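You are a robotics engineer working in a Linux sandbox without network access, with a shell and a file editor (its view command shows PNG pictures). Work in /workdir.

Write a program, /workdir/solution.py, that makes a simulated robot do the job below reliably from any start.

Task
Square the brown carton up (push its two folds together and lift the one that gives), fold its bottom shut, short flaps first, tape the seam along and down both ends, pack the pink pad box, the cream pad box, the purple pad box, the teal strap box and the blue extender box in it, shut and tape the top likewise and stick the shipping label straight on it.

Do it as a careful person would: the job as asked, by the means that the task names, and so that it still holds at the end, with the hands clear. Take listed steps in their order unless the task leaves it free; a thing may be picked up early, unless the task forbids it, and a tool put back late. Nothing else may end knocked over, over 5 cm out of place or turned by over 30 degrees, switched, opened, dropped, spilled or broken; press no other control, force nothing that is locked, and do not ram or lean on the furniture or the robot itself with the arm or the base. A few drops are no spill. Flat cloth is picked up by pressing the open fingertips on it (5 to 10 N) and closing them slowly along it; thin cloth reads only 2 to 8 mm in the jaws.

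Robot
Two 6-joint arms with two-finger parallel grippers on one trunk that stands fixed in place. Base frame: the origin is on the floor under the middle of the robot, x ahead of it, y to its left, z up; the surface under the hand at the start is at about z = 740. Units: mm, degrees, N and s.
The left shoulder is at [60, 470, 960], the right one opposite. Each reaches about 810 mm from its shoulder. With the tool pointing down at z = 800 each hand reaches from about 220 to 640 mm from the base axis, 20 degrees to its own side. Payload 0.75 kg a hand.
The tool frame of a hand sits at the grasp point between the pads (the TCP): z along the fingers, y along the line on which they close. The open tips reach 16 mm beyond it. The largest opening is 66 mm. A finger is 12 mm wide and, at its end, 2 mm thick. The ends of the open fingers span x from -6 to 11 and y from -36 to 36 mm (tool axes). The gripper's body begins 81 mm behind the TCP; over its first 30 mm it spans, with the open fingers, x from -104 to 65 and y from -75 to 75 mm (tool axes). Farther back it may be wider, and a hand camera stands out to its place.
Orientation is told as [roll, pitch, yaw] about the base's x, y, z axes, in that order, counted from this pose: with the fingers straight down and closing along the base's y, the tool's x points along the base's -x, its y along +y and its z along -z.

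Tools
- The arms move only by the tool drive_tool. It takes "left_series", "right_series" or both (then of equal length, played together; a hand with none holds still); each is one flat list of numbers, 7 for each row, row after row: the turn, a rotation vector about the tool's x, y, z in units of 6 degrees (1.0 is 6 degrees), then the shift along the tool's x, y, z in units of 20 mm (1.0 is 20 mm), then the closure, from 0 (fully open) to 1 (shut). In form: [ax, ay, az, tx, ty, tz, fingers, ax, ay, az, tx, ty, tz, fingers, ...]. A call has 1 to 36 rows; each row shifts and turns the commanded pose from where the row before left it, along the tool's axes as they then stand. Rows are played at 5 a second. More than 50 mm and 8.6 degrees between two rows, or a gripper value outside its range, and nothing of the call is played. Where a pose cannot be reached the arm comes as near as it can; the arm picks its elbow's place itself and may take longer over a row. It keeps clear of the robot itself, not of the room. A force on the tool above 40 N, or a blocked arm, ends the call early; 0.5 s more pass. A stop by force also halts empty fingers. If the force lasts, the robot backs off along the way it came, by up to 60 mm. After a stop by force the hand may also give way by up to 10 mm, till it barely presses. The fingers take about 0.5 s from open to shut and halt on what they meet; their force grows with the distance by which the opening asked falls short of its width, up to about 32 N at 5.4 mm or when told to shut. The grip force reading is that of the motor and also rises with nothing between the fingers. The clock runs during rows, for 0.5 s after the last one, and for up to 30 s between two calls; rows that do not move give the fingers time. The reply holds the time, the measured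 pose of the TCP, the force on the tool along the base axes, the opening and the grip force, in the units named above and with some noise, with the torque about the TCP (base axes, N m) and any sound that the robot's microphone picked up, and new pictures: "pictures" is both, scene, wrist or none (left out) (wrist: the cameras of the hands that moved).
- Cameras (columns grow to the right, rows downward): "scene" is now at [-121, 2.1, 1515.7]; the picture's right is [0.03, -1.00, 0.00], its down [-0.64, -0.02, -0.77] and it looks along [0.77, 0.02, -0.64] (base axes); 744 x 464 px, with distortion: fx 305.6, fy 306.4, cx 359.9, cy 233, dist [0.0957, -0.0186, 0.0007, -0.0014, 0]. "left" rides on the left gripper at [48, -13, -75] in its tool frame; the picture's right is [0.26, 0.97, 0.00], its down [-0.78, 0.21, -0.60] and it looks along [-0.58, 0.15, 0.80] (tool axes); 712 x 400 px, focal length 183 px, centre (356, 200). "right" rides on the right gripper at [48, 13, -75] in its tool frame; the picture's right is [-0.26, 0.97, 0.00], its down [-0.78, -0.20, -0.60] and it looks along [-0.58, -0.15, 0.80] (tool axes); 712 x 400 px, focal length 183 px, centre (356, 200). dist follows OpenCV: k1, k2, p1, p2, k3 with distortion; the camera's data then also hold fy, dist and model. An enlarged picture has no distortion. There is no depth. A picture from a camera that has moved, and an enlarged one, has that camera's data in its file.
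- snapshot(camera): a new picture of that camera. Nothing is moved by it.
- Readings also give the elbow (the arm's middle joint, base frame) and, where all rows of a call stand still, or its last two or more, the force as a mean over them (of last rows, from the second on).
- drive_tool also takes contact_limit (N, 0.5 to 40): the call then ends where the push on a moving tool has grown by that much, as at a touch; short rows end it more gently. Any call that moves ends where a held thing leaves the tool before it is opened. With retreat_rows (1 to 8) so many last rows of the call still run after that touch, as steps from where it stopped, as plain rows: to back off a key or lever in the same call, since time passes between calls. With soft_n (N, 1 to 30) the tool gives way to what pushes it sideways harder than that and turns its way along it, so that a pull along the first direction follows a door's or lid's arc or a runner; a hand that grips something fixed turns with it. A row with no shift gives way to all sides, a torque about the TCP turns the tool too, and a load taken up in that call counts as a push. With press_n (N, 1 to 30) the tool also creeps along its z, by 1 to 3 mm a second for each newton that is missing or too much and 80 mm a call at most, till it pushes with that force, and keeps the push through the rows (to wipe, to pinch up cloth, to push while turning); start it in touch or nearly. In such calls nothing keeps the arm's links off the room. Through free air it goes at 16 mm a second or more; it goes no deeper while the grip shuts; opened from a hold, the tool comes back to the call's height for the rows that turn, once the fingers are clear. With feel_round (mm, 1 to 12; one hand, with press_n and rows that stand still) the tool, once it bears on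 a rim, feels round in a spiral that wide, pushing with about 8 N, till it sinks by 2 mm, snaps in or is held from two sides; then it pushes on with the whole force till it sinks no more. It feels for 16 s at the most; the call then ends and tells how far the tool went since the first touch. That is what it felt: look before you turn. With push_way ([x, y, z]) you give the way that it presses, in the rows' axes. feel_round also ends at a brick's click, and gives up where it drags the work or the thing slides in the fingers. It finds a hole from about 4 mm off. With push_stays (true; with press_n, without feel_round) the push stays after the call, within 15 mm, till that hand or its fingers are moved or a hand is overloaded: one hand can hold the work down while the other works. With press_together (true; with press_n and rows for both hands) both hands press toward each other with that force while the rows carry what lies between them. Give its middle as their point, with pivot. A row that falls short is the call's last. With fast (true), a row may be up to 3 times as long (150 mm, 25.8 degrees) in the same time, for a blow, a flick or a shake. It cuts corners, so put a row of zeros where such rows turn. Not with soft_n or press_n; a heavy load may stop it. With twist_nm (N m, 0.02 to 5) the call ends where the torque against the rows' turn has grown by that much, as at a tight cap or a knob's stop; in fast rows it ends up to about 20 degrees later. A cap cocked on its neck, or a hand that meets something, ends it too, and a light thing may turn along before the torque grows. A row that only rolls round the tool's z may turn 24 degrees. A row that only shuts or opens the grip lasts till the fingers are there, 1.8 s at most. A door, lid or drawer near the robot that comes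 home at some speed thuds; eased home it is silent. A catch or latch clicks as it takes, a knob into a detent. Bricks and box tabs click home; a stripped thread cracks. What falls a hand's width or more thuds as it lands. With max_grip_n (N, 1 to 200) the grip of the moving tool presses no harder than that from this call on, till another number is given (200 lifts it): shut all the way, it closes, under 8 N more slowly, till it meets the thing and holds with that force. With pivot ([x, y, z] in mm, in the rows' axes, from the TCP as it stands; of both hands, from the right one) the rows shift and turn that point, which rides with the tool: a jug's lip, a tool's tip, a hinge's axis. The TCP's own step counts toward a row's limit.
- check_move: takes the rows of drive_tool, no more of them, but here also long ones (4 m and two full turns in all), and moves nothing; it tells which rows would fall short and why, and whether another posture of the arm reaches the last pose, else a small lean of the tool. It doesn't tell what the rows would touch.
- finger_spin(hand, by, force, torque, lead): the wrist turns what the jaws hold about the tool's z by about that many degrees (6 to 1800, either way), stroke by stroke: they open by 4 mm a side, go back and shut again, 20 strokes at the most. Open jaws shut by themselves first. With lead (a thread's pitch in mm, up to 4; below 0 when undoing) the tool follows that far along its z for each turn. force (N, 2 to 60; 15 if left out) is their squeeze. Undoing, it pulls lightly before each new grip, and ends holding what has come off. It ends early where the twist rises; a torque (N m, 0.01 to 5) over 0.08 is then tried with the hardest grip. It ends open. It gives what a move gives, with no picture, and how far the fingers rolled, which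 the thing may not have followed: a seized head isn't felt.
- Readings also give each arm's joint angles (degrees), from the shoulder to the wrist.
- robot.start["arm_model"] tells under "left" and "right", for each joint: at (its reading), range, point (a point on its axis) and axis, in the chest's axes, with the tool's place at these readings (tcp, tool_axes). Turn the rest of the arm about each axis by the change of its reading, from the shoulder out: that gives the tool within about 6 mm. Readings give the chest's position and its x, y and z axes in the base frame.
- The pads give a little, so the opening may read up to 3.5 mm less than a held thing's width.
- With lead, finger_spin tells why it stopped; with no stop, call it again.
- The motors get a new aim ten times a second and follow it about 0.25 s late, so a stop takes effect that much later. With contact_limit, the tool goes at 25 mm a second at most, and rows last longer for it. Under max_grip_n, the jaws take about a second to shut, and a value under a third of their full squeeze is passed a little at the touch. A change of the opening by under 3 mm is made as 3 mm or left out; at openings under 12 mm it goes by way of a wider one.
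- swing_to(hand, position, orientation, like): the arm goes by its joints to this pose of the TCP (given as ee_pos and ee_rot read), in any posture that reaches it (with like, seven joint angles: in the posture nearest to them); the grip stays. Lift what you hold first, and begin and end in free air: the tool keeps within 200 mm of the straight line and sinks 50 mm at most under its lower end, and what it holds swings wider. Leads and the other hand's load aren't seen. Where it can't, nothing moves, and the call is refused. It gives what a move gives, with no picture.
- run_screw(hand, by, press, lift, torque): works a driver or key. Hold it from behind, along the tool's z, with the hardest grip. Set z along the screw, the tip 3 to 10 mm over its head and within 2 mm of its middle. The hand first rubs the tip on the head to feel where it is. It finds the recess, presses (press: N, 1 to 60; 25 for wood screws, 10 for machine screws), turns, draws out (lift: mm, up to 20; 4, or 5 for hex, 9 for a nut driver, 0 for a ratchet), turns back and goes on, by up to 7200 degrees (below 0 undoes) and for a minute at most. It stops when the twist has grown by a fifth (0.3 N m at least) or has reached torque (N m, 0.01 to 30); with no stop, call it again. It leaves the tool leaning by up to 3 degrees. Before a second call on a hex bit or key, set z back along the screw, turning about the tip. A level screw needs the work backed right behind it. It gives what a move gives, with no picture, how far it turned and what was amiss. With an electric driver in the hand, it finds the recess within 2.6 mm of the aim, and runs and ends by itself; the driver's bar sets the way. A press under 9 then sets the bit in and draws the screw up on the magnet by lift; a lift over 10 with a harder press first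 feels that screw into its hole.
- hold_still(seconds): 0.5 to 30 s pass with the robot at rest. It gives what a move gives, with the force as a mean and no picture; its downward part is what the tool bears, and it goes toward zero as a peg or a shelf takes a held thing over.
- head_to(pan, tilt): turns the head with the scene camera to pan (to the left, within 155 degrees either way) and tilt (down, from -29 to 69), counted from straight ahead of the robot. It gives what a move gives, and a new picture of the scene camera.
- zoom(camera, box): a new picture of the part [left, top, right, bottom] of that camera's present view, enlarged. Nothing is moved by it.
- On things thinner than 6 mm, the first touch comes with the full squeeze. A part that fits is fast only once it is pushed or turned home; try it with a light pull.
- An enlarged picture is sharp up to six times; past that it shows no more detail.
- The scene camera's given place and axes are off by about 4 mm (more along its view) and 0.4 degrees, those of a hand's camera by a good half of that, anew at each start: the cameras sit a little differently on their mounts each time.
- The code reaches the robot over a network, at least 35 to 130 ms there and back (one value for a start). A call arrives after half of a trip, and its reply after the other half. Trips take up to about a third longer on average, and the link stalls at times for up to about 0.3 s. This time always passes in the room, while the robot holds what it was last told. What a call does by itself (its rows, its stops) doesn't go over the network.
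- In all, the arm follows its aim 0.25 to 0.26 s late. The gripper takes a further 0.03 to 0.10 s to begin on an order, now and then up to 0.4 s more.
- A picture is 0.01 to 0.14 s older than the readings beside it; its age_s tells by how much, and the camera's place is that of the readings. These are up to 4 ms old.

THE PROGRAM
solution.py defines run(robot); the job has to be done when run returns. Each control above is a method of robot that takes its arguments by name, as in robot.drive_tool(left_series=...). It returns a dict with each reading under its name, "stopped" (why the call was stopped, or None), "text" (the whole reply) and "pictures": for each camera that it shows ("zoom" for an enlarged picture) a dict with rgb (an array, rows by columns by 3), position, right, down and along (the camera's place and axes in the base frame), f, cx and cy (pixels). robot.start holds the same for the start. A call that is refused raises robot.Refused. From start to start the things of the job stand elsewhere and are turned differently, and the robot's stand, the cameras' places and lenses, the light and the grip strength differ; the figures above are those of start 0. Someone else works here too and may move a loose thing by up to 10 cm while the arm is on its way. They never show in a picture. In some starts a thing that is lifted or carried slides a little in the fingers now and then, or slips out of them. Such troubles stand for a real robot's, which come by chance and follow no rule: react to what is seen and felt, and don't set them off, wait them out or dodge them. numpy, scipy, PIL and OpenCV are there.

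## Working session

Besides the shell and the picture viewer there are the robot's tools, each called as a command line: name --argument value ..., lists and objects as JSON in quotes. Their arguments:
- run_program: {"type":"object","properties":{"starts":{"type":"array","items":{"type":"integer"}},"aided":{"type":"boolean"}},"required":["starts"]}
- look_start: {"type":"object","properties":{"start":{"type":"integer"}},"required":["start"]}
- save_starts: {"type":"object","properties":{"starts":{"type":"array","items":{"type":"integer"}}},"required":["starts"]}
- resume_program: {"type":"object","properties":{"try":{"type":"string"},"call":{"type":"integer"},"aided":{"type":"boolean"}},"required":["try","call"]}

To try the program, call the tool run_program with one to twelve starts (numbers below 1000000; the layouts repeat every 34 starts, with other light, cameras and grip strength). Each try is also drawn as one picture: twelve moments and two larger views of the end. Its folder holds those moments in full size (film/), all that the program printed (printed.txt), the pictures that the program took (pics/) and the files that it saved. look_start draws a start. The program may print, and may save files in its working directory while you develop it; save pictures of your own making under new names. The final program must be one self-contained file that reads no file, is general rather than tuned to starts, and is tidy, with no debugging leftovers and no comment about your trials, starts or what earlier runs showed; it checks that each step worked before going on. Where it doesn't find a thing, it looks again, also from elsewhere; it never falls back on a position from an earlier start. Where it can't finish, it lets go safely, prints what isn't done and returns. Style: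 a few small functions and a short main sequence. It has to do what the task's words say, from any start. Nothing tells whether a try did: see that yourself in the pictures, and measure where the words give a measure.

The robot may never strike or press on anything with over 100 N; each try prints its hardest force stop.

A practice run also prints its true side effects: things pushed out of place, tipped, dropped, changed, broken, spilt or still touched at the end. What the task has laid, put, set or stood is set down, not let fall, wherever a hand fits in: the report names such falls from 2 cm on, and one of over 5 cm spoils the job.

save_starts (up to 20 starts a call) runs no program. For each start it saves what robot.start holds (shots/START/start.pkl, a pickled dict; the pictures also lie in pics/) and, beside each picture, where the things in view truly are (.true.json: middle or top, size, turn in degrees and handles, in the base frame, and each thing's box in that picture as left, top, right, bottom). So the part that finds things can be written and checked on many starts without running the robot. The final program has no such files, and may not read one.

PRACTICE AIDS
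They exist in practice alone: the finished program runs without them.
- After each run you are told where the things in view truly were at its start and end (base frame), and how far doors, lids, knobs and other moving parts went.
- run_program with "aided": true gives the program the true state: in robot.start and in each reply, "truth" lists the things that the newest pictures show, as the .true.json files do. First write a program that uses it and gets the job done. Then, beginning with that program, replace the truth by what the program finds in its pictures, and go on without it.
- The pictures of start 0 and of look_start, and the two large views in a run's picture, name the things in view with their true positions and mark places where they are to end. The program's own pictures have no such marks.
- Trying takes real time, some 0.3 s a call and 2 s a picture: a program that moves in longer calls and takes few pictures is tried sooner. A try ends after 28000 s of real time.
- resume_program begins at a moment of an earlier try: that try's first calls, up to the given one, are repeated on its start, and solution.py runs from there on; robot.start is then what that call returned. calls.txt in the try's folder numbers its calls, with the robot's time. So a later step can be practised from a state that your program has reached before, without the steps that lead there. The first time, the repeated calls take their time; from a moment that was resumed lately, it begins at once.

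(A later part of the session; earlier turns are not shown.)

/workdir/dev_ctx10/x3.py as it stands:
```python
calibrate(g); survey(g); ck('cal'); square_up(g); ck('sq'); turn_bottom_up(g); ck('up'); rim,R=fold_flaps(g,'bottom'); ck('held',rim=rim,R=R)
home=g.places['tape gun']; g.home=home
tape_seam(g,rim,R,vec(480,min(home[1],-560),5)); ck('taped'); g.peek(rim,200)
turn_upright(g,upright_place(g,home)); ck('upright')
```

```bash
cd /workdir; cat dev/plan.py; cat dev/dbg.py
```

```text
# ---------------------------------------------------------------- poses of the hands

HAND = np.vstack([block((-6, 8), (-36, 36), (16,)), block((-15, 15), (-44, 44), (-20,)), block((-30, 30), (-58, 58), (-55,)),
                  block((-35, 35), (-75, -38, 0, 38, 75), (-81, -105)), block((65,), (-27, 0, 27), (-63, -92)),
                  block((-104,), (-23, 23), (-100, -138)), block((-35, 35), (-35, 35), (-150, -200))])  # its corners, fingers open
SWERVE = 8.0
HOLD = 16.0  # the newtons with which the left hand keeps the carton in place
SLIDE = 95.0  # how far the carton is taken away from the goods while its walls rise
SLOTS = {"pink": (62, 7), "cream": (0, 4), "purple": (-62, 7), "teal": (31, 45), "blue": (-31, 45)}  # along the carton, and above the table
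GUN_GRIP = vec(-76, -27, -2), aim(vec(sin(34), 0, -cos(34)), Y)  # the hand, from the middle of the tape gun's roll
GUN_HUNG = GUN_GRIP[0], turn(Y, -6) @ GUN_GRIP[1]  # the same, once the gun has sagged in the jaws


def tip(p, R, *closure):
    """The pose that puts the fingertips at p."""
    return (p - 16 * R[:, 2], R, *closure)


def raised(pose, by):
    return (pose[0] + by * Z, *pose[1:])


def on_flat(hand, flat, up):
    """Shut fingertips on this hand's part of the flat carton, leaning toward their shoulder as far as their reach needs."""
    middle, R = frame(flat, TABLE + up)
    p = middle + R @ (vec(-115, -85, 11) if hand == "left" else vec(110, 0, 13.5))
    out = (p - SHOULDER[hand]) * vec(1, 1, 0)
    lean = np.interp(norm(out), [480, 680], [0, 33])
    return tip(p + 8 * sin(lean) * Z, turn(Z, heading(out)) @ aim(vec(sin(lean), 0, -cos(lean)), Y), SHUT)


def behind_fold(flat, angle, slide=0.0, up=0.0):
    """The left fingertips behind the carton's left fold, leaning away from the wall that rises there and toward their shoulder."""
    (middle, R), tilt = frame(flat), np.interp(angle, [64, 90], [22, 50])
    axes = turn(Z, np.clip(-70 - flat[2], 0, 25)) @ aim(vec(sin(tilt), 0, -cos(tilt)), Y)
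    return tip(middle + R @ vec(slide - 220, -10, up), R @ axes, SHUT)


def at_fold(flat, angle, press, slide=0.0):
    """The right fingertips pressed on the carton's right fold, which has risen by angle."""
    (middle, R), share = frame(flat), np.interp(angle, [50, 90], [0, 1])
    tilt = 12 - 37 * share
    p = vec(33 + slide, -10, -1) + (170 - press) * vec(cos(angle), 0, sin(angle)) - 8 * share * vec(sin(tilt - 18), 0, cos(tilt - 18))
    return tip(middle + R @ p, R @ aim(vec(-sin(tilt), 0, -cos(tilt)), -Y), SHUT)


def clasp(hand, middle, R, swing, gap):
    """Open fingertips on this hand's end wall. R's x runs to the right end; swing leans the hand from straight down toward R's y."""
    inward = R[:, 0] * (1 if hand == "left" else -1)
    along = R @ vec(0, sin(swing), -cos(swing))
    z, x = sin(83) * inward + cos(83) * along, sin(83) * along - cos(83) * inward
    return tip(middle - (LONG + 2 + gap) * inward, aim(z, np.cross(z, x)), opening(44))


def own_end(hand, R):
    """The carton's axes as this hand sees them, with x running inward from its end."""
    return R if hand == "left" else R @ turn(Z, 180)


def short_flap(hand, rim, R, angle):
    """Shut fingertips that have pushed this hand's short flap in by that angle."""
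    R, lean = own_end(hand, R), np.interp(angle, [0, 90, 130], [45, 40, 30])
    touch = vec(3.5 - LONG, 0, -4) + turn(Y, angle) @ vec(-6, 0, 55)
    return tip(rim + R @ touch, R @ aim(vec(sin(lean), 0, -cos(lean)), Y), SHUT)


def long_flap(hand, rim, R, angle, inset, height, *closure):
    """Fingertips on both faces of a long flap (the left hand's is the near one) that is turned in by angle."""
    R, flap = own_end(hand, R), turn(X, -angle)
    p = vec(inset - LONG, 3.5 - WIDE, 0) + flap @ vec(0, -1.75, height)
    return tip(rim + R @ p, R @ flap @ aim(vec(1, 0, -1), Y), *closure)


def far_flap(rim, R, angle, press=0.0):
    """The right hand's shut fingertips on the middle of the far flap, which they have pushed in by angle."""
    touch = vec(0, WIDE - 3.5, -press) + turn(X, angle) @ vec(0, 8, 58)
    share = np.interp(angle, [40, 90], [0, 1])
    return tip(rim + R @ touch, R @ turn(X, -10 * share) @ turn(Y, 40 - 12 * share) @ aim(-Z, -Y), SHUT)


def near_flap(rim, R, angle, inset=62.0):
    """The left hand's open fingers, nearly level. One has pushed the near flap in by angle; at 90 they span the seam."""
    touch = vec(inset - LONG, 36.5 - WIDE, 8) + turn(X, -angle) @ vec(0, -3.5, 52)
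    return tip(rim + R @ touch, R @ turn(Z, 22) @ aim(vec(cos(24), 0, -sin(24)), Y), OPEN)


def beyond_seam(rim, R):
    """The left hand's fingertips on the far flap, clear of the tape gun's way."""
    return tip(rim + R @ vec(-98, 70, 8), R @ turn(Z, -27) @ aim(vec(cos(19), 0, -sin(19)), Y), opening(18))


def on_gun(place, grip=GUN_GRIP):
    """The hand on the handle of the tape gun that lies at this place."""
    middle, R = frame(place, TABLE + GUN_LEVEL)
    return middle + R @ grip[0], R @ grip[1]


def gun_on(rim, R, along, height, lean, grip):
    """The hand's pose when the gun's roller is at this place over the seam and its handle leans to the left by lean.

    Toward the ends the gun is turned a little, which keeps the hand within easy reach.
    """
    axes = R @ turn(Z, -SWERVE * np.clip(along / 110, -1, 1)) @ turn(Y, -lean) @ np.column_stack([-Z, X, -Y])
    return rim + R @ vec(along, 0, height) + axes @ (grip[0] - ROLLER), axes @ grip[1]


def stroke(rim, R, grip):
    """The corners of the hand's way when it tapes."""
    stops = (LONG + 40, 40, 16), (LONG + 28, -30, 16), (LONG - 4, 22, 12), (-100, 12, 12), (-LONG - 28, -4, 46), (-LONG - 12, -32, 46)
    return [gun_on(rim, R, *at, grip) for at in stops]


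def on_box(name, place, foot, lean=20, tilt=0):
    """Fingertips on the long sides of a box that stands so high off the table. They point along its heading by lean."""
    top, R = frame(place, TABLE + foot + GOODS[name][2])
    return tip(top + R @ vec(8, 0, -16), R @ turn(X, tilt) @ aim(vec(sin(lean), 0, -cos(lean)), Y))


def in_slot(name, carton_place, up=0.0):
    """The right hand with a box so far over its place in the carton, leaning so as to keep clear of the flaps."""
    along, foot = SLOTS[name]
    place = carton_place + turn(Z, carton_place[2]) @ vec(along, np.interp(up, [20, 80], [12, 18]), 90)
    return on_box(name, place, foot + up + abs(along) / 12, 20, -along / 5)


def on_label(place, level, along, up, tilt, gap=0.0):
    """Fingers above and below the near end of a label, pointing along it and down by tilt. The lower tip is at along and up."""
    middle, R = frame(place, level)
    axes = R @ aim(vec(cos(tilt), 0, -sin(tilt)), Z)
    return tip(middle + R @ vec(along, 0, up) + gap / 2 * axes[:, 1], axes, opening(gap))


def on_top(place, along, up):
    """The right hand's open fingertips side by side on the label that lies at this place on the carton."""
    middle, R = frame(place, TABLE + UNDER["top"] + 2 * DEEP + 3.5)
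    return tip(middle + R @ vec(along, 0, up), R @ aim(-Z, -Y), opening(46))


# ---------------------------------------------------------------- choosing places

STAND = 182.0  # the x at which the robot's own base plate ends
BULK = {"stand": [block((0, STAND + 10), (-700, 700), (40, 103))], "goods board": cuboid(*BOARD),
        "label": [block((-57, 80), (-70, 70), (0, 75))],
        "tape gun": [block((-54, 54), (-22, 22), (0, 58)), block((-38, 38), (-38, 38), (0, 58)), block((-22, 22), (-54, 54), (0, 58)),
                     block((-190, -40), (-38, -16), (0, 46)), block((40, 117), (-73, -25), (0, 58))],
        **{name: cuboid(*size, 8) for name, size in GOODS.items()}}


def room(points, bulks):
    """The least distance from some points to some blocks, each given with its place."""
    least = np.inf
    for solids, place in bulks:
        origin, R = frame(place)
        local = (points - origin) @ R
        for solid in solids:
            outside = np.maximum(solid.min(0) - local, local - solid.max(0))
            least = min(least, (np.linalg.norm(np.maximum(outside, 0), axis=1) + np.minimum(outside.max(1), 0)).min())
    return least


def in_the_way(rig, *but):
    return [(BULK[name], place) for name, place in {**rig.places, "stand": vec(0, 0, 0)}.items() if name in BULK and name not in but]


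def corners_of(*poses, fingers=66):
    hand = HAND - (HAND[:, 2:] > -60) * np.sign(HAND) * vec(0, 33 - fingers / 2, 0)
    return np.vstack([hand @ pose[1].T + pose[0] for pose in poses])


def footprint(place, half_length, half_width):
    xs, ys = np.linspace(-half_length, half_length, 13), np.linspace(-half_width, half_width, 9)
    return placed([np.vstack([block(xs, ys[[0, -1]], (4,)), block(xs[[0, -1]], ys, (4,))])], *place)[0]


def best(candidates, margins, enough=np.inf):
    """The candidate whose least margin is the greatest, or the first one with enough of it."""
    found = -np.inf, None
    for candidate in candidates:
        least = np.inf
        for margin in margins(candidate):
            least = min(least, margin)
            if least <= found[0]:
                break
        else:
            found = least, candidate
            if least >= enough:
                break
    note(f"  best {found[0]:.0f} {found[1]}")
    return found[1]


def squaring_place(rig, flat):
    """The nearest place from which both hands get at the flat carton's folds, with the left arm stiff against the push."""
    def margins(place):
        lefts, right = [behind_fold(place, 0), behind_fold(place, 76, SLIDE, 10), behind_fold(place, 90, SLIDE, 10)], at_fold(place, 2, -13)
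        yield 52 - heading(lefts[0][0] - SHOULDER["left"]) + place[2]
        yield comfort("left", lefts) * 0.7
        yield footprint(place, 140, DEEP)[:, 0].min() - rig.edge + 8
        yield footprint(place, 206, 137)[:, 0].min() - STAND
        yield room(corners_of(*lefts, fingers=0), in_the_way(rig)) + 3
        yield room(corners_of(right, fingers=0), in_the_way(rig))
        yield room(footprint(place, 206, 137), in_the_way(rig)) + 3
        yield room(footprint((flat + place) / 2, 206, 137), in_the_way(rig)) + 10

    turns = np.arange(0, max(1, -78 - flat[2]), 7)
    shifts = sorted(block(range(-60, 61, 10), range(-100, 21, 20), turns), key=lambda shift: norm(shift * vec(1, 1, 2)))
    return best([flat + turn(Z, flat[2]) @ shift for shift in shifts], margins, 8)


def gun_margins(place, height, gun):
    """How far the carton is from the tape gun, and from the hand that takes it."""
    yield room(footprint(place, LONG, WIDE), [(BULK["tape gun"], gun)]) / 2
    yield room(corners_of(on_gun(gun), fingers=45), [(cuboid(2 * LONG, 2 * WIDE, height), place)]) / 2


def closing_margins(rig, place, height):
    """How well both hands can fold and tape the flaps of a carton of this height, and fetch the gun past it."""
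    rim, R = frame(place, TABLE + height)
    yield (footprint(place, LONG, WIDE)[:, 0].min() - rig.edge + 40) / 2
    yield room(footprint(place, LONG, WIDE) + 40 * Z, in_the_way(rig)) / 2
    yield room(footprint(place, LONG, WIDE), in_the_way(rig)) / 2
    yield comfort("right", stroke(rim, R, GUN_HUNG))
    yield inverse("right", *stroke(rim, R, GUN_HUNG)[4])[2] - 35
    yield comfort("left", [beyond_seam(rim, R)])
    yield from gun_margins(place, height, rig.places["tape gun"])
    for hand in HANDS:
        last = [near_flap(rim, R, 0), near_flap(rim, R, 90)] if hand == "left" else [far_flap(rim, R, 25), far_flap(rim, R, 90)]
        yield comfort(hand, last + [short_flap(hand, rim, R, 105), long_flap(hand, rim, R, 0, 40, 100), long_flap(hand, rim, R, 50, 40, 0)])


def clasp_margins(rig, place, before, after):
    """How well both hands get at the end walls, and turn with them, between two holds: each across the carton and above the table."""
    middle, R = frame(place)
    for hand in HANDS:
        poses = [clasp(hand, middle + R @ vec(0, across, height + up), R, swing, gap)
                 for (across, height), swing, gap, up in ((before, 90, 25, 0), (after, 0, -8, 0), (after, 0, 8, 0), (after, 0, 20, 35))]
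        yield room(corners_of(*poses), in_the_way(rig))
        yield max(ease(hand, poses, flipped) for flipped in (False, True)) + 5


def work_place(margins):
    """The best place for closing the carton, allowing for the way it creeps while its flaps are folded."""
    return best(block(range(300, 441, 20), range(-80, -281, -20), range(-55, -91, -5)), margins) + vec(8, 0, 3)


def bottom_up_place(rig):
    def margins(place):
        yield from closing_margins(rig, place, 2 * DEEP + FLAP)
        yield from clasp_margins(rig, place, (-50, DEEP + FLAP + 15), (55, DEEP + FLAP))

    return work_place(margins)


def upright_place(rig):
    def margins(place):
        yield from closing_margins(rig, place, 2 * DEEP + 3.5)
        yield from gun_margins(place, 2 * DEEP + 7, rig.gun_home)
        yield comfort("right", [in_slot(name, place, up) for name in ("pink", "purple") for up in (0, 215)])
        yield from clasp_margins(rig, place, (-34, WIDE + 55), (55, DEEP + 37))

    return work_place(margins)


def grasp_margins(rig, hand, name, place, lean):
    """How well a hand gets at a box that stands at this place."""
    pose = on_box(name, place, foot_at(rig, place), lean)
    yield room(corners_of(pose), in_the_way(rig, name, "goods board") + [(carton(3.5, FLAP), rig.places["carton"])]) + 5
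    yield comfort(hand, [pose, raised(pose, 70)])


def grasp_choice(rig, hand, name, leans):
    """A box's place, headed away from the end that suits a hand best, the lean for it and how well that does."""
    margins = lambda choice: grasp_margins(rig, hand, name, *choice)
    choice = best([(rig.places[name] + end * Z, lean) for lean in leans for end in (0, 180)], margins, 10)
    return (*choice, min(margins(choice)))


def relay_place(rig, name, lean):
    """Where the left hand can set a box down for the right one: on the table or well on the board."""
    others = in_the_way(rig, name, "goods board") + [(carton(3.5, FLAP), rig.places["carton"])]

    def margins(place):
        rim = footprint(place, *np.divide(GOODS[name][:2], 2))
        yield place[0] - rig.edge - 25
        yield room(footprint(place, GOODS[name][0] / 2, 40) + 20 * Z, others)
        yield board_margin(rig, place) - 25 if foot_at(rig, place) else room(rim, [(BULK["goods board"], rig.places["goods board"])]) + 8
        yield from grasp_margins(rig, "right", name, place, 20)
        yield from grasp_margins(rig, "left", name, place, lean)

    return best(sorted(block(range(260, 521, 15), range(-120, 121, 15), range(-60, 61, 20)), key=lambda place: norm(place - vec(310, 20, 20))), margins, 20)


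def board_margin(rig, place):
    """How far a place lies inside the goods board."""
    middle, R = frame(rig.places["goods board"])
    return (np.divide(BOARD[:2], 2) - np.abs((frame(place)[0] - middle) @ R)[:2]).min()


def foot_at(rig, place):
    return BOARD[2] * (board_margin(rig, place) > 0)


def label_tilt(rig):
    """The flattest tilt at which the right hand gets at the label past the carton."""
    def margins(tilt):
        poses = [on_label(rig.places["label"], TABLE + LABEL_LEVEL, along, -6, tilt, 36) for along in (-68, -43)]
        yield room(corners_of(*poses, fingers=36), in_the_way(rig, "label") + [(carton(3.5, 3.5), rig.places["carton"])])
        yield comfort("right", poses)

    return best(range(25, 70, 5), margins, 12)


import json, time, pickle, traceback, os
np.set_printoptions(precision=1,suppress=True,linewidth=200)
G=None
def note(*a):
    with open('log.txt','a') as f: print(f"[{G.n if G else 0}]",*a,file=f)
class DRig(Rig):
    def __init__(s,robot):
        s.n=0; s.truth={}; s.seen=[]; s.reply=robot.start; s.took(robot.start); super().__init__(robot)
    def took(s,r):
        if 'truth' in r: s.seen=[t['name'] for t in r['truth']]
        for t in r.get('truth',[]): s.truth[t['name']]=t
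    def call(s,name,**kw):
        s.n+=1
        try: r=super().call(name,**kw)
        except Failed as e:
            s.n-=1; note('REFUSED',name,str(e)[:300]); raise
        s.took(r)
        if 'left_ee_pos' in r:
            s.reply=r
            if name in('drive_tool','hold_still','swing_to') and not r['stopped']:
                with open('kp.txt','a') as f:
                    for h,a in s.arms.items():
                        if h+'_series' in kw or kw.get('hand')==h: print(h,name,*np.round(np.r_[inverse(h,*a.told,a.flipped),inverse(h,*a.read,a.flipped),a.force,r[h+'_torque']],3).tolist(),file=f)
            extra=[l[:260] for l in r['text'].split('\n') if not l.startswith(('clock','left_','right_','chest','head pan','stops so far','left joints','right joints'))]
            if extra and name!='head_to': note('  !',name,extra)
        return r
    def show(s,tag,*arms):
        note(f"{tag}",*[f"{a.hand[0].upper()} p{a.pose[0]} e{a.pose[0]-a.goal[0]} er{rotvec(a.pose[1]@a.goal[1].T)} F{a.force.round()} w{a.width}" for a in arms or s.arms.values()])
    def peek(s,P,half=250):
        return s.zoom([P+half*d for d in (Y,-Y)],margin=0)
def state(g):
    T=g.truth; c=T.get('brown carton',{})
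    return ' '.join(map(str,['C' if 'brown carton' in g.seen else 'C(old)',c.get('centre'),c.get('yaw'),'tilt',c.get('tilt'),*[f"{n[13:].replace(' flap','').replace('bottom','b').replace('top','t').replace(' ','.')}={T[n]['now']:.0f}" for n in sorted(g.seen) if 'now' in T[n] and (abs(T[n]['now'])>3 or 'wall' in n)]]))
def thing(g,key):
    return ' '.join(('' if n in g.seen else 'OLD ')+f"{t['centre']} yaw {t.get('yaw')} tilt {t.get('tilt')}" for n,t in g.truth.items() if key in n)
def savepic(name,rgb): cv2.imwrite(name,np.ascontiguousarray(rgb[:,:,::-1]))
def ck(name,**st):
    g=G
    while os.path.exists(f'ck_{name}.pkl'): name+='+'
    d={k:v for k,v in g.__dict__.items() if k not in('robot','arms','left','right','scene','reply')}
    d['reply']={k:v for k,v in g.reply.items() if k!='pictures'}
    d['_arms']={h:dict(a.__dict__) for h,a in g.arms.items()}
    d['_scene']={k:v for k,v in g.scene.__dict__.items() if k not in('rgb','colour')}; d['_shape']=g.scene.rgb.shape
    pickle.dump((d,st),open(f'ck_{name}.pkl','wb')); open(f'ck_{name}.txt','w').write(f"{g.n} {g.reply['clock']}")
    note(f"CK {name} t={g.reply['clock']}",state(g))
def restore(robot):
    import base64,zlib
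    d,st=pickle.loads(zlib.decompress(base64.b64decode(CK[min(CK,key=lambda t:abs(t-robot.start["clock"]))])))
    g=DRig.__new__(DRig); DRig.__init__(g,robot); arms=g.arms; g.__dict__.update(d)
    for h in HANDS: arms[h].__dict__.update(d['_arms'][h])
    g.scene=View.__new__(View); g.scene.__dict__.update(d['_scene']); g.scene.rgb=np.zeros(d['_shape'],np.uint8)
    return g,st
def run(robot):
    global G
    G,st=restore(robot) if CK else (DRig(robot),{})
    env=globals(); env.update(st); env.update(g=G,rig=G,robot=robot)
    try: exec(CODE,env)
    except Exception as e:
        note('EXC',traceback.format_exc()[-900:]); print('EXC',repr(e)[:200]); G.show('at exc'); note(state(G))
        try: G.snap('scene')
        except Exception: pass

def gunlog(g,rim=None,R=None,grip=None):
    if 'red tape gun' not in g.truth: return f'w {g.right.width} F {norm(g.right.force):.0f} miss {g.right.miss[:3]@R if rim is not None else 0}'
    A=g.right; T=g.truth['red tape gun']; O,ax=held_gun(A,grip or GUN_GRIP)
    c,h=np.array(T['centre']),np.array(T['handles'][0]); d=unit(c-h); n=unit(np.cross(d,ax[:,1])); a=turn(n,-10.6)@d; b=np.cross(n,a)
    s=f"pivot {np.degrees(np.arcsin(a@ax[:,2])):.1f} O-err {ax.T@(c+37*a+8.5*b-O)} w {A.width} {'' if 'red tape gun' in g.seen else 'OLD'}"
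    if rim is None: return s
    C=g.truth['brown carton']
    lean=np.degrees(np.arctan2(a@R[:,0],-a[2])); tilt=np.degrees(np.arcsin(a@R[:,1]))
    return f"w {A.width} l {lean:.0f} t {tilt:.0f} m {(A.miss[:3]@R).round()} true {(R.T@(c+141*a-51.5*b-rim)).round()} mine {(R.T@(O+ax@ROLLER-rim)).round()} F {norm(A.force):.0f}"
def away(g,rim,R,grip):
    p,Q=gun_on(rim,R,-LONG-45,-30,40,grip); g.go(g.right,(p,Q),gun_on(rim,R,-LONG-45,70,30,grip),gun_on(rim,R,LONG,110,10,grip),step=15)
def inspect(g,rim,R):
    g.shift(g.left,70*Z); w=rim+R@vec(-LONG,0,-25); p=w+R@vec(-120,0,70)
    g.swing(g.left,p,aim(w-p,R[:,1])@turn(Y,20),(False,True)); v=g.snap('left')
    g.zoom([w+R@vec(0,a,b) for a in(-90,90) for b in(-60,50)],v)


def job(g,first=0,last=99):
    names=[(a[0] if a else f.__name__) for f,*a in JOB]
    first=names.index(first) if isinstance(first,str) else first; last=names.index(last) if isinstance(last,str) else last
    for name,step in list(zip(names,JOB))[first:last+1]:
        attempt(g,*step); ck(name)
        if name in('blue','press_label'): g.peek(frame(g.places['carton'])[0]+100*Z,190)
    note('JOB END')
def inspect_r(g,rim,R):
    w=rim+R@vec(LONG,0,-25); p=w+R@vec(90,-30,130)
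    g.swing(g.right,p,aim(w-p,-R[:,1])@turn(Y,20),(False,True)); v=g.snap('right')
    g.zoom([w+R@vec(0,a,b) for a in(-90,90) for b in(-60,50)],v)
```

```bash
cd /workdir; cat dev/vision.py
```

```text
TINTS = {"grey": (0, 0), "card": (0.55, 0.06), "tape": (1.3, 0.15), "red": (1.1, -0.5), "board": (-0.13, 0.12),
         "pink": (0.18, -0.17), "cream": (0.13, 0.03), "purple": (-0.16, -0.24), "teal": (-0.47, 0.19), "blue": (-0.6, -0.04)}
KINDRED = {"card": ("tape",), "red": ("pink",), "tape": ("card", "red", "pink")}


class Target:
    """How a kind of thing stands out in a picture: where it is, where it may be hidden, and a signal for its edges."""

    def __init__(self, view, kind):
        self.view = view
        light, warm, green = tints(view.colour)
        names = np.array(list(TINTS))[np.argmin([(warm - w)**2 + 3 * (green - g)**2 for w, g in TINTS.values()], axis=0)]
        pale = np.isin(names, ("grey", "cream"))
        hidden = (light < 0.2) | np.isin(names, list(GOODS) if kind == "board" else [])
        if kind == "white":
            mask, signal, hidden = pale & (light > 0.7), view.colour[..., 2], hidden & False
        else:
            mask = np.isin(names, [kind, *KINDRED.get(kind, ())])
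            signal = np.mean(view.colour, -1) * (np.dstack([warm, green]) @ (unit(TINTS[kind] * vec(1, 3))))
            if kind == "cream":
                lit = (pale & (light > 0.85)).astype(np.float32)
                glare = pale & (light * cv2.blur(lit, (240, 240)) > 1.07 * cv2.blur(light * lit, (240, 240)))
                mask, signal = mask | glare, np.where(glare, 0.15, signal)
        self.layers = np.dstack([mask & ~hidden, hidden, signal]).astype(np.float32)


def search(target, solids, guess, radius, turns):
    """The place within radius of the guess, at one of these turns, whose outline best covers the thing. With a score up to 1."""
    view, level = target.view, TABLE + np.vstack(solids)[:, 2].mean()
    size = np.linalg.norm(np.vstack(solids), axis=1).max() * 1.3 + 30
    cell = max(2.5, size / 45, radius / 90)
    half, small = int((radius + size) / cell), int(size / cell)
    grid = np.stack(np.meshgrid(*[np.arange(-half, half + 1) * cell] * 2), -1)
    points = np.dstack([grid + guess[:2], np.full(grid.shape[:2], level)])
    mask, hidden, _ = np.moveaxis(view.sample(target.layers, view.project(points).reshape(grid.shape)), -1, 0)
    seen = np.nan_to_num(2 * mask + hidden - 1)
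    best = -1.0, guess
    for yaw in guess[2] + np.array(turns):
        cover = np.zeros((2 * small + 1,) * 2, np.float32)
        for solid in placed(solids, *guess[:2], yaw):
            shadow = view.eye[:2] + (solid - view.eye)[:, :2] * (level - view.eye[2]) / (solid[:, 2:] - view.eye[2])
            cv2.fillConvexPoly(cover, cv2.convexHull(np.round((shadow - guess[:2]) / cell + small).astype(np.int32)), 1)
        ring = cv2.dilate(cover, np.ones((7, 7), np.uint8)) - cover
        score = cv2.filter2D(seen, -1, cover / cover.sum() - ring / max(ring.sum(), 1)) / 2 - (np.linalg.norm(grid, axis=-1) > radius)
        at = np.unravel_index(score.argmax(), score.shape)
        if score[at] > best[0]:
            best = score[at], vec(*(guess[:2] + grid[at]), yaw)
    return best[1], best[0]


def outline(view, solids, spacing=7):
    """Points on the outline of some convex solids, as blends of two corners, with outward normals."""
    corners, first = np.vstack(solids), np.cumsum([0] + [len(s) for s in solids])
    pixels = np.clip(view.project(corners), -3000, 3000)
    cover = np.zeros(view.rgb.shape[:2], np.uint8)
    rows = []
    for a, b in zip(first, first[1:]):
        hull = a + cv2.convexHull(pixels[a:b].astype(np.float32), returnPoints=False)[:, 0]
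        cv2.fillConvexPoly(cover, np.round(pixels[hull] * 16).astype(np.int32), 1, shift=4)
        for i, j in zip(hull, np.roll(hull, -1)):
            side = pixels[j] - pixels[i]
            count = int(min(norm(side), 1500) / spacing)
            rows += [(i, j, (k + 0.5) / count, side[1] / norm(side), -side[0] / norm(side)) for k in range(count)]
    rows = np.reshape(rows, (-1, 5))
    blend = np.zeros((len(rows), len(corners)))
    blend[np.arange(len(rows)), rows[:, 0].astype(int)] = 1 - rows[:, 2]
    blend[np.arange(len(rows)), rows[:, 1].astype(int)] = rows[:, 2]
    if not len(rows):
        return blend, rows[:, 3:]
    beyond = view.project(blend @ corners)[:, None] + rows[:, None, 3:] * vec(2, 5)[:, None]
    free = view.sample(cover.astype(np.float32), beyond).max(1) < 0.5
    return blend[free], rows[free, 3:]


def find_edges(target, solids, reach):
    """Matches the solids' outline with the thing's edges in the picture, within reach pixels."""
    blend, normals = outline(target.view, solids)
    if not len(blend):
        return blend, normals, normals, 0
    pixels = target.view.project(blend @ np.vstack(solids))
    steps = np.arange(-reach - 4, reach + 4.1, 0.5)
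    mask, hidden, signal = np.moveaxis(target.view.sample(target.layers, pixels[:, None] + normals[:, None] * steps[:, None]), -1, 0)
    fall = np.nan_to_num(signal[:, 6:-10] - signal[:, 10:-6])
    plain = (mask[:, :-16] > 0.5) & (mask[:, 16:] < 0.5) & (hidden[:, 16:] < 0.5)
    score = np.where(plain, fall, 0) / (1 + (steps[8:-8] / reach) ** 2)
    best = score[:, 1:-1].argmax(1) + 1
    a, b, c = (fall[np.arange(len(best)), best + k] for k in (-1, 0, 1))
    offset = steps[8 + best] + 0.25 * np.clip((a - c) / np.minimum(a - 2 * b + c, -1e-6), -2, 2)
    good = score.max(1) > 0.02
    in_sight = good | (hidden[:, len(steps) // 2 + 8] < 0.5)
    return blend[good], normals[good], (pixels + normals * offset[:, None])[good], in_sight.sum()


def fit(targets, shape, start, spread, reaches=(25, 12, 6, 4), prepare=None, expected=None):
    """Adjusts the parameters of shape (a list of convex solids) till its outline lies on the edges seen.

    spread tells how far each may be from what is expected. Returns them, and the share of the
    outline in sight that then matches, for each picture.
    """
    values, spread = np.array(start, float), np.array(spread, float)
    expected = values.copy() if expected is None else expected

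    def misses(values):
        if prepare:
            prepare(values)
        corners = np.vstack(shape(values))
        return [((t.view.project(blend @ corners) - seen) * normals).sum(1) for t, (blend, normals, seen, _) in zip(targets, edges)]

    for reach in reaches:
        if prepare:
            prepare(values)
        edges = [find_edges(t, shape(values), reach) for t in targets]
        for _ in range(3):
            miss = np.concatenate(misses(values))
            slopes = np.column_stack([(np.concatenate(misses(values + d)) - miss) * 100 for d in np.diag(spread / 100)])
            scale = reach / 5
            weight = 0.3 / (scale**2 + miss**2)
            values += spread * np.linalg.solve((slopes.T * weight) @ slopes + np.eye(len(values)),
                                               -(slopes.T * weight) @ miss - (values - expected) / spread)
    return values, [(np.abs(m) < 2.5).sum() / max(e[3], 12) for m, e in zip(misses(values), edges)]


# ---------------------------------------------------------------- the things

LONG, WIDE, DEEP, FLAP = 123.5, 88.5, 50.5, 86.5  # the carton's outer half sizes, and a flap's length
UNDER = {"bottom": FLAP, "top": 3.5}  # how high its walls are off the table with this side up
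GOODS = {"pink": (105, 52, 38), "cream": (105, 52, 38), "purple": (105, 52, 38), "teal": (75, 45, 32), "blue": (75, 45, 32)}
BOARD, LABEL = (350, 170, 8), (114, 76, 1)
GUN_LEVEL, LABEL_LEVEL = 29.0, 74.0  # above the table
ROLLER = vec(104, -60, 0)  # the tape gun's roller, from the middle of the roll


def moved(solids, p, R=np.eye(3)):
    return [solid @ R.T + p for solid in solids]


def placed(solids, x, y, yaw, z=TABLE):
    return moved(solids, vec(x, y, z), turn(Z, yaw))


def frame(place, z=TABLE):
    return vec(*place[:2], z), turn(Z, place[2])


def block(xs, ys, zs):
    return np.array([(x, y, z) for x in xs for y in ys for z in zs], float)


def cuboid(length, width, height, foot=0.0):
    return [block((-length / 2, length / 2), (-width / 2, width / 2), (foot, foot + height))]


def gun_parts():
    """The tape gun's red core and handle, from the middle of its roll, with x along the handle to the nose."""
    core = np.array([(36 * cos(a), 36 * sin(a), 26) for a in range(0, 360, 15)])
    return [core, np.vstack([block((-187, -59), (-37, -17), (-15, 13)), block((-189, -57), (-34.5, -19.5), (-17, 15))])]


def whole_gun():
    """The same with the roll and the tape that runs from it round the roller."""
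    def arc(x, y, radius, angles):
        return np.array([(x + radius * cos(a), y + radius * sin(a), z) for a in angles for z in (-22, 26)])
    roller = arc(*ROLLER[:2], 13, range(206, 341, 15))
    return [arc(0, 0, 54, range(0, 360, 15)), gun_parts()[1], np.vstack([arc(0, 0, 54, [26]), roller[:2]]), roller]


def flat_carton():
    """The upper faces of the flat carton. x runs from fold to fold, the raised one ahead."""
    def sheet(x0, x1, half, z0, z1):
        return np.array([(x, y, z) for x, z in ((x0, z0), (x1, z1)) for y in (-half, half)], float)
    return [sheet(-206, -35, 47, 7.5, 13.5), sheet(-202.5, -38, 133.5, 7.5, 13.5), sheet(-35, 206, 51, 13.5, 13.5),
            sheet(-32, 202.5, 137, 13.5, 13.5), sheet(-202.5, 32, 137, 3.5, 3.5), sheet(38, 202.5, 133.5, 3.5, 9.5)]


def carton(under, over):
    """The squared carton on the table, from below the middle of its walls, with flaps that stand out by so much below and above."""
    def ring(inset, low, high):
        return np.vstack([block((inset - 120, 120 - inset), (-WIDE, WIDE), (low, high)),
                          block((-LONG, LONG), (inset - 85, 85 - inset), (low + 4, high - 4))])
    return [ring(0, under, under + 2 * DEEP), ring(3.5, 0, under + 2 * DEEP + over)]


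def long_flaps(under, *angles):
    """The near long flap, and the far one, turned in by these angles."""
    hinge, flap = vec(0, 3.5 - WIDE, under + 2 * DEEP), block((3.5 - LONG, LONG - 3.5), (-3.5, 0), (0, FLAP))
    return [(flap @ turn(X, angle) + hinge) * vec(1, side, 1) for angle, side in zip(angles, (1, -1))]


def lying_carton(angle=90.0, far=FLAP):
    """The carton as a tube on its side, with its end walls raised by angle."""
    def laid(x, y, z):
        inner = np.clip(y, -85, 85)
        return x + inner * cos(angle), z - FLAP - DEEP, 3.5 + (inner + 85) * sin(angle) + y - inner
    return [np.column_stack(laid(*solid.T)) for solid in carton(FLAP, far)]


SURE = 1.1  # how well a shape has to fit a picture
SHAPES = {  # how each thing is seen
    "flat carton": ("card", flat_carton()),
    "lying carton": ("card", lying_carton()),
    "lying taped carton": ("card", lying_carton(far=3.5)),
    **{f"carton with its {side} {state}": ("card", solids) for side, under in UNDER.items() for state, solids in (
        ("open", carton(under, FLAP)), ("ajar", carton(under, 3.5) + long_flaps(under, 22)),
        ("loose", carton(under, 3.5) + long_flaps(under, 51, 51)), ("shut", carton(under, 1)))},
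    "tape gun": ("red", moved(gun_parts(), GUN_LEVEL * Z)),
    "goods board": ("board", cuboid(*BOARD)),
    "label": ("white", cuboid(*LABEL, LABEL_LEVEL)),
    "stuck label": ("white", cuboid(*LABEL, UNDER["top"] + 2 * DEEP + 1)),
    **{name: (name, cuboid(*size, 4)) for name, size in GOODS.items()}}


def locate(view, name, guess, radius, turns=40, solids=None):
    """The place (x, y, heading) within radius of a guess where a thing best fits one picture, and how well: up to 2."""
    target, solids = Target(view, SHAPES[name][0]), solids or SHAPES[name][1]
    place, score = search(target, solids, guess, radius, np.arange(-turns, turns + 1, 8))
    place, score = search(target, solids, place, 25, np.arange(-6, 7, 2))
    scale = view.focal[0] / norm(view.eye - frame(place)[0])
    fits = [fit([target], lambda v: placed(solids, *v), start, [8, 8, 5], np.ceil(scale * vec(10, 5, 2) + 2)) for start in (place, guess)]
    place, (match,) = max(fits, key=lambda found: found[1])
    note(f"  locate {name} {view.camera} {place} score {score:.2f} match {match:.2f}")
    return place, score + match * (score > 0.4)


def surroundings(name, guess, radius):
    corners = np.vstack(placed(SHAPES[name][1], *guess))
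    return np.vstack([corners + radius * way for way in (X, -X, Y, -Y)])


def find(rig, name, guess=None, radius=110, turns=40, free=HANDS):
    """Finds a thing with the scene camera; failing that, farther afield with the free hands parked, then with their cameras."""
    guess = np.array(rig.places[name] if guess is None else guess, float)

    def views():
        yield rig.zoom(surroundings(name, guess, radius), margin=0), radius, turns
        park(rig, *free)
        yield rig.zoom(surroundings(name, guess, radius + 80), margin=0), radius + 80, min(88, turns + 24)
        for arm in map(rig.arms.get, free):
            for pose in [pose for pose in survey_poses(arm, frame(guess, TABLE + 120)[0]) if slack(arm.hand, *pose) > 10][:2]:
                rig.swing(arm, *pose)
                view = rig.snap(arm.hand)
                park(rig, arm.hand)
                yield view, radius + 40, turns

    for view, *scope in views():
        place, quality = locate(view, name, guess, *scope)
        if quality > SURE:
            rig.places[name] = place
            return place
    raise Failed(f"the {name} was not found")


def recognise(rig, names, guess, radius=110):
    """Which of these shapes the carton has now."""
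    park(rig, *HANDS)
    view = rig.zoom(np.vstack([surroundings(name, guess, radius) for name in names]), margin=0)
    found = {name: locate(view, name, guess, radius) for name in names}
    name = max(found, key=lambda name: found[name][1])
    if found[name][1] > SURE:
        rig.places["carton"] = found[name][0]
    return name


def find_opened(rig, guess):
    """The place of the carton that lies on its side, and the angle to which its end walls have risen."""
    target = Target(rig.zoom(np.vstack(placed(cuboid(620, 400, 180), *guess)), margin=0), "card")
    trials = [(*search(target, lying_carton(angle), guess, 160, range(-20, 21, 10)), angle) for angle in (2, 15, 30, 50, 70, 90, 110)]
    place, score, angle = max(trials, key=lambda trial: trial[1])
    values, (match,) = fit([target], lambda v: placed(lying_carton(v[3]), *v[:3]), [*place, angle], [15, 15, 6, 12], (25, 15, 8, 4))
    note(f"  opened {values} score {score:.2f} match {match:.2f} | {state(rig)}")
    if score + match < 0.9:
        raise Failed("the carton was not found")
    return values[:3], values[3]


def table_edge(view):
    """The x at which the bright table begins."""
    xs = np.arange(130, 380, 4)
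    light = view.sample(tints(view.colour)[0], view.project(block(xs, range(-450, 300, 10), (TABLE,))).reshape(len(xs), -1, 2))
    return xs[np.cumsum(np.nansum(np.sign(light - 0.62), axis=1)).argmin()] + 2.0


def apart(a, b):
    """How far the ends of a thing have moved between two places."""
    return norm((a - b)[:2]) + 1.5 * abs(wrap(a[2] - b[2]))


# ---------------------------------------------------------------- calibration

def park(rig, *hands):
    rig.leave(*map(rig.arms.get, hands))
    for arm in map(rig.arms.get, hands):
        side = np.sign(SHOULDER[arm.hand][1])
        if norm(arm.pose[0] - vec(220, 400 * side, 1100)) > 15:
            rig.swing(arm, vec(220, 400 * side, 1100), turn(Z, -20 * side) @ DOWN)


def survey_poses(arm, middle):
    """Four unlike postures from which a hand's camera sees a place."""
    out = (middle - SHOULDER[arm.hand]) * vec(1, 1, 0)
    ahead, side = unit(out), np.cross(Z, unit(out))
    for back, aside, height, twist in ((30, 0, 270, 0), (50, 120, 240, 50), (140, 0, 340, 0), (50, -110, 240, -50)):
        p = middle - (back + 0.85 * max(0, norm(out) - 560)) * ahead + aside * side + height * Z
        yield p, aim(middle - p, side) @ turn(Z, twist) @ turn(Y, 10)


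def calibrate(rig):
    """Finds the joints' zero errors and the cameras' mounting errors from many views of the flat carton."""
    park(rig, *HANDS)
    rig.look_ahead()
    place = find(rig, "flat carton", (440, -150, -90), 230)
    targets = [Target(rig.zoom(np.vstack(placed(flat_carton(), *place))), "card")]
    for arm in rig.arms.values():
        for pose in survey_poses(arm, frame(place)[0]):
            rig.swing(arm, *pose)
            targets.append(Target(rig.snap(arm.hand), "card"))
        park(rig, arm.hand)
    if apart(place, find(rig, "flat carton")) > 8:
        raise Failed("the flat carton has been moved")
    parts = {"scene": slice(3, 9), "left": slice(9, 24), "right": slice(24, 39)}

    def prepare(values):
        for t in targets:
            t.view.place(values[parts[t.view.camera]])

    arm_spread = [2, 0.5, 0.5, 3, 2, 3, 2.5, 2.5, 1.5, 0.25, 0.25, 0.25, 2, 2, 2]
    values, match = fit(targets, lambda v: placed(flat_carton(), *v[:3]), [*place] + [0] * 36,
                        [20, 20, 3, 0.4, 0.4, 0.4, 4, 4, 6] + 2 * arm_spread, (45, 30, 20, 12, 6, 4, 3), prepare)
    note(f"  calibrate {np.round(match, 2).tolist()} {values}")
    if np.mean(match) < 0.6:
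        raise Failed("the cameras' pictures do not agree")
    rig.scene_errors, rig.left.errors, rig.right.errors = (values[part] for part in parts.values())
    for arm in rig.arms.values():
        arm.goal = arm.pose


def survey(rig):
    """Finds all the things of the job."""
    rig.edge = table_edge(rig.snap("scene"))
    x, y, _ = find(rig, "flat carton")
    board = find(rig, "goods board", (x, y + 360, 0), 170)
    for name in GOODS:
        find(rig, name, board, 190, 88)
    find(rig, "tape gun", (x + 40, y - 300, 0), 190, 48)
    find(rig, "label", (x + 220, y - 130, 0), 160, 48)
```

```bash
cd /workdir; cat dev/rl.sh; cat dev/x3.py; ls runs | tail -12; dev/rl.sh 083_start8 "CK held_bottom" | head -90 | cut -c1-200
```

```text
#!/bin/bash
# rl.sh RUN FROM [grep]: compact tape-roll log
/workdir/dev/l2.sh $1 "$2" "locate\|press\|best\|where\|exc" 120 | awk '/heard:/{gsub(/.*heard: /,""); gsub(/\x27\]/,""); h=h" "$0; next} /roll /{print $0 h; h=""; next} {print}' | sed 's/ true / T/; s/ mine / M/; s/, / /g; s/\. / /g; s/\.\]/]/g; s/ roll / /'
import re,glob,sys,numpy as np
np.set_printoptions(precision=0,suppress=True,linewidth=200)
for f in sorted(sum((glob.glob(f'/workdir/runs/{a}*/log.txt') for a in sys.argv[1:]),[])):
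    rows=[]
    for l in open(f):
        m=re.search(r'roll \[(.*?)\] w (\S+) .*?true \[(.*?)\] mine \[(.*?)\]',l)
        if m: rows.append(np.r_[[float(x) for x in (m[1]+' '+m[3]+' '+m[4]+' '+m[2]).split()]])
    if not rows: continue
    r=np.array(rows); cuts=[0]+[i for i in range(1,len(r)) if r[i-1,1]==110]+[len(r)]
    for a,b in zip(cuts,cuts[1:]):
        s=r[a:b]; parts={'app':s[:1],'Rw':s[(s[:,0]>80)&(s[:,0]<125)&(s[:,1]<-10)],'top':s[(abs(s[:,0])<100)&(s[:,1]==-2)],'Lw':s[(s[:,0]<-100)&(s[:,0]>-120)&(s[:,1]<-3)&(s[:,2]==46)]}
        print(f.split('/')[3],*[f"{k} Ty {p[:,4].mean():.0f} d{(p[:,3:6]-p[:,6:9]).mean(0)}" for k,p in parts.items() if len(p)],'w',s[:,9].max())
080_start24
080_start27
080_start3
080_start8
081_start27
082_start27
083_start1
083_start21
083_start23
083_start24
083_start27
083_start8
== 083_start8
[192] CK held_bottom t=269.3 C [295 -226 876] -78 tilt 90 back.b=90 back.wall=88 front.b=90 left.b=90 left.wall=92 rig
[193] follow [377.9 -205.7 -78.3] 0.25 
[202] seen [547.3 -359.6 17.6] [546 -357.6 17.9] OLD [515 -382 769] yaw 18 tilt 0
[208] at gun pivot 0.4 O-err [1.7 -4.5 2.5] w 45.6 
[212] grip [-3.5 1.7 -2.1 0.7 -3.7 -0.2] 0.72 pivot 0.3 O-err [0 -1.9 0.6] w 21.8 
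[217] grip [-2.6 -3.1 -1.8 0.3 0 0 ] 0.55 pivot 0.2 O-err [0.3 -0.4 0.7] w 21.8 
[218] follow [375 -200.9 -76.3] 0.42 
[219] [152 -30 16] w 21.8 l 15 t -3 m [1 1 2] T[146 -1 -34] M[148 -1 -33] F 3
[223] [112 -30 16] w 22.8 l 24 t 3 m [-5 -2 -2] T[140 21 -29] M[124 3 -27] F 19 rip
[224] [108 -18 16] w 23.1 l 24 t 4 m [-6 0 -0] T[140 21 -17] M[122 1 -17] F 15
[225] [108 -6 16] w 23.1 l 24 t 4 m [-5 -1 1] T[140 21 -7] M[122 1 -6] F 14
[226] [120 -4 15] w 22.8 l 22 t 5 m [-1 -1 -0] T[141 24 -4] M[123 4 -4] F 15
[227] [128 6 14] w 22.8 l 19 t 6 m [1 0 1] T[143 28 3] M[128 3 5] F 12
[228] [120 22 12] w 22.8 l 17 t 6 m [1 -1 1] T[132 26 18] M[119 3 21] F 14
[229] follow [376 -200.6 -76.3] 0.39 
[230] [105 18 12] w 22.8 l 17 t 6 m [1 1 -2] T[117 23 17] M[104 2 20] F 17
[231] [103 9 12] w 22.8 l 17 t 7 m [1 -1 -8] T[116 30 15] M[102 7 17] F 10
[232] [101 3 12] w 22.8 l 17 t 8 m [0 -0 -14] T[115 31 15] M[102 6 17] F 11
[233] [98 -2 12] w 22.8 l 18 t 8 m [-1 0 -18] T[116 31 15] M[102 5 16] F 16
[234] [75 -2 12] w 22.8 l 19 t 7 m [-4 -0 -18] T[100 29 14] M[84 2 16] F 11
[235] [50 -2 12] w 22.8 l 19 t 8 m [-5 -1 -18] T[74 32 14] M[60 3 16] F 11
[244] bears C [298 -225 876] -78 tilt 90 back.b=90 back.wall=88 front.b=53 left.b=90 left.wall=92 L p[425.6 -73.6 943.
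[245] follow [380.9 -203.7 -78.2] 0.16 
[246] [20 -2 12] w 22.8 l 18 t 9 m [-4 -0 -18] T[43 33 15] M[28 2 16] F 11 snap
[247] [-7 -2 12] w 22.8 l 19 t 10 m [-4 -1 -18] T[17 33 14] M[2 2 16] F 13
[248] [-34 -2 12] w 22.8 l 18 t 11 m [-5 0 -18] T[-12 35 15] M[-25 2 16] F 14
[249] [-61 -2 12] w 22.8 l 17 t 10 m [-5 0 -18] T[-42 30 14] M[-53 1 16] F 11
[250] [-88 -2 12] w 22.8 l 17 t 12 m [-4 -0 -18] T[-71 35 15] M[-81 2 16] F 14
[251] [-115 -2 12] w 22.8 l 16 t 12 m [-6 1 -18] T[-97 35 15] M[-106 1 16] F 14
[252] [-136 -2 25] w 23.1 l 31 t 12 m [-3 1 -13] T[-116 31 15] M[-129 -1 12] F 19
[253] [-152 -4 46] w 22.8 l 48 t 12 m [1 3 1] T[-148 21 -4] M[-154 -8 -6] F 34
[257] [-112 -4 46] w 23.1 l 44 t 15 m [7 4 -17] T[-127 28 7] M[-132 5 6] F 35
[258] [-112 -18 46] w 23.1 l 44 t 15 m [8 3 -30] T[-129 28 5] M[-132 7 5] F 27
[259] [-112 -32 46] w 23.1 l 43 t 12 m [7 0 -13] T[-128 22 -28] M[-131 -3 -27] F 16
[260] [-124 -38 36] w 23.1 l 37 t 11 m [4 -3 -6] T[-126 24 -35] M[-131 0 -34] F 29
[261] [-124 -38 26] w 23.1 l 25 t 11 m [3 -1 -8] T[-131 26 -34] M[-133 2 -32] F 25
[262] [-164 -30 36] w 22.8 l 38 t 11 m [-8 -5 -10] T[-151 27 -20] M[-157 5 -20] F 29
[263] [-164 70 30] w 22.8 l 31 t 11 m [-4 -3 -10] T[-156 28 79] M[-161 5 80] F 34
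[264] [168 110 20] w 22.8 l 23 t 3 m [-3 -1 -9] T[181 22 116] M[169 4 118] F 16
[280] grip [-3.4 1.7 -2.5 1 2.4 -1 ] 0.69 pivot 0.4 O-err [0.2 -0.8 1.5] w 21.8 
[285] down pivot -3.4 O-err [3.9 -3.3 -1 ] w 21.8 [445 -574 770] yaw 4 tilt 1
[296] warm scene ['0.47' '0.5' '0.5']
[299] warm left ['0.51' '0.55' '0.54']
[305] warm right ['0.55' '1.22' '0.57']
[308] FAILED close the tape does not stick all along C [306 -237 876] -75 tilt 90 back.b=53 back.wall=88 front.b=53 le
[327] held C [306 -237 876] -75 tilt 90 back.b=90 back.wall=88 front.b=90 left.b=90 left.wall=92 right.b=90 L p[358.6 
[327] CK held_bottom+ t=453.5 C [306 -237 876] -75 tilt 90 back.b=90 back.wall=88 front.b=90 left.b=90 left.wall=92 ri
[328] follow [385.4 -207.7 -73.3] 0.44 
[333] seen [480.9 -560.1 5.2] [483.5 -556 4.9] OLD [447 -574 769] yaw 5 tilt 0
[336] at gun pivot -0.3 O-err [-2 -6.1 -0.7] w 45.9 
[340] grip [1.9 1 -0.1 0.8 -5.7 -0.2] 0.75 pivot 0.7 O-err [0.3 -1.9 1.4] w 21.8 
[345] grip [-3.6 -2 -1.6 -0.2 0.2 -0.1] 0.61 pivot 0.2 O-err [1.2 -0.5 0.3] w 21.8 
[346] follow [385.4 -207.8 -73.3] 0.42 
[347] [152 -30 16] w 21.8 l 15 t -3 m [0 1 3] T[147 -2 -35] M[148 -0 -33] F 4
[351] [112 -30 16] w 22.4 l 23 t 1 m [-6 1 0] T[141 10 -30] M[126 -0 -29] F 18 rip
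[352] [108 -18 16] w 23.1 l 24 t 4 m [-6 -1 2] T[140 20 -20] M[121 1 -19] F 15
[353] [108 -6 16] w 23.1 l 24 t 4 m [-5 -0 4] T[140 22 -9] M[121 2 -9] F 14
[354] [120 -4 15] w 22.8 l 21 t 4 m [-3 -2 3] T[141 23 -9] M[125 4 -7] F 16
[355] [128 6 14] w 22.4 l 19 t 5 m [-2 -1 4] T[144 23 -0] M[131 4 2] F 12
[356] [120 22 12] w 22.4 l 17 t 5 m [-0 0 4] T[134 22 15] M[120 2 18] F 13
[357] follow [385.6 -207.7 -73.4] 0.37 
[358] [105 18 12] w 22.4 l 16 t 5 m [-1 2 1] T[119 21 15] M[106 1 17] F 17
[359] [103 9 12] w 22.4 l 17 t 7 m [-1 -1 -8] T[120 29 14] M[106 7 17] F 10
[360] [101 3 12] w 22.4 l 18 t 7 m [-2 -1 -13] T[121 28 14] M[106 8 16] F 16
[361] [98 -2 12] w 22.4 l 18 t 7 m [-3 -1 -18] T[119 29 14] M[106 7 16] F 21
[362] [75 -2 12] w 23.1 l 20 t 8 m [-5 1 -17] T[104 29 14] M[85 1 16] F 10
[363] [50 -2 12] w 23.1 l 20 t 9 m [-5 -0 -17] T[78 32 15] M[60 2 16] F 11
[372] bears C [307 -237 876] -75 tilt 90 back.b=90 back.wall=88 front.b=53 left.b=90 left.wall=92 L p[430.1 -78 942.5
[373] follow [386.8 -208 -74 ] 0.18 
[374] [20 -2 12] w 23.1 l 19 t 9 m [-4 -1 -17] T[45 32 14] M[29 3 16] F 12 snap
[375] [-7 -2 12] w 23.1 l 19 t 9 m [-5 -1 -18] T[20 32 14] M[3 3 16] F 13
[376] [-34 -2 12] w 23.1 l 18 t 10 m [-6 -0 -17] T[-9 32 14] M[-23 2 16] F 14
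[377] [-61 -2 12] w 23.1 l 18 t 10 m [-7 -1 -18] T[-37 33 14] M[-50 3 16] F 12
[378] [-88 -2 12] w 23.1 l 18 t 11 m [-7 1 -18] T[-65 33 14] M[-77 1 16] F 13
[379] [-115 -2 12] w 23.1 l 17 t 12 m [-5 0 -17] T[-96 35 14] M[-106 2 16] F 13
[380] [-136 -2 25] w 23.1 l 30 t 13 m [-5 0 -13] T[-115 32 14] M[-126 -1 12] F 17
[381] [-152 -4 46] w 22.4 l 48 t 14 m [-0 4 2] T[-145 26 -4] M[-151 -9 -7] F 29
[385] [-112 -4 46] w 22.8 l 45 t 15 m [9 5 -7] T[-125 28 -1] M[-130 1 -2] F 32
[386] [-112 -18 46] w 23.1 l 44 t 14 m [8 3 -10] T[-125 26 -15] M[-130 0 -15] F 11
[387] [-112 -32 46] w 23.1 l 45 t 14 m [8 1 -11] T[-125 26 -27] M[-130 1 -27] F 17
[388] [-124 -38 36] w 22.8 l 37 t 13 m [5 -2 -15] T[-126 30 -25] M[-133 6 -25] F 18
[389] [-124 -38 26] w 22.8 l 25 t 11 m [5 -2 -19] T[-131 29 -22] M[-135 6 -20] F 23
[390] [-164 -30 36] w 22.8 l 37 t 10 m [-3 -2 -7] T[-156 22 -25] M[-163 -1 -24] F 26
[391] [-164 70 30] w 22.8 l 33 t 11 m [0 -5 1] T[-156 30 69] M[-163 5 70] F 24
[392] [168 110 20] w 22.8 l 24 t 4 m [-2 -2 -7] T[181 23 115] M[168 4 117] F 15
[411] grip [0.4 0.7 -0.8 0.4 -2.2 -1.6] 0.68 pivot 0.3 O-err [0.9 -2.8 -0.3] w 22.1 
[414] down pivot -7.4 O-err [-0.3 -1.7 -8.8] w 22.1 [448 -574 770] yaw 5 tilt 2
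[425] warm scene ['0.47' '0.5' '0.5']
[428] warm left ['0.5' '0.55' '0.53']
```

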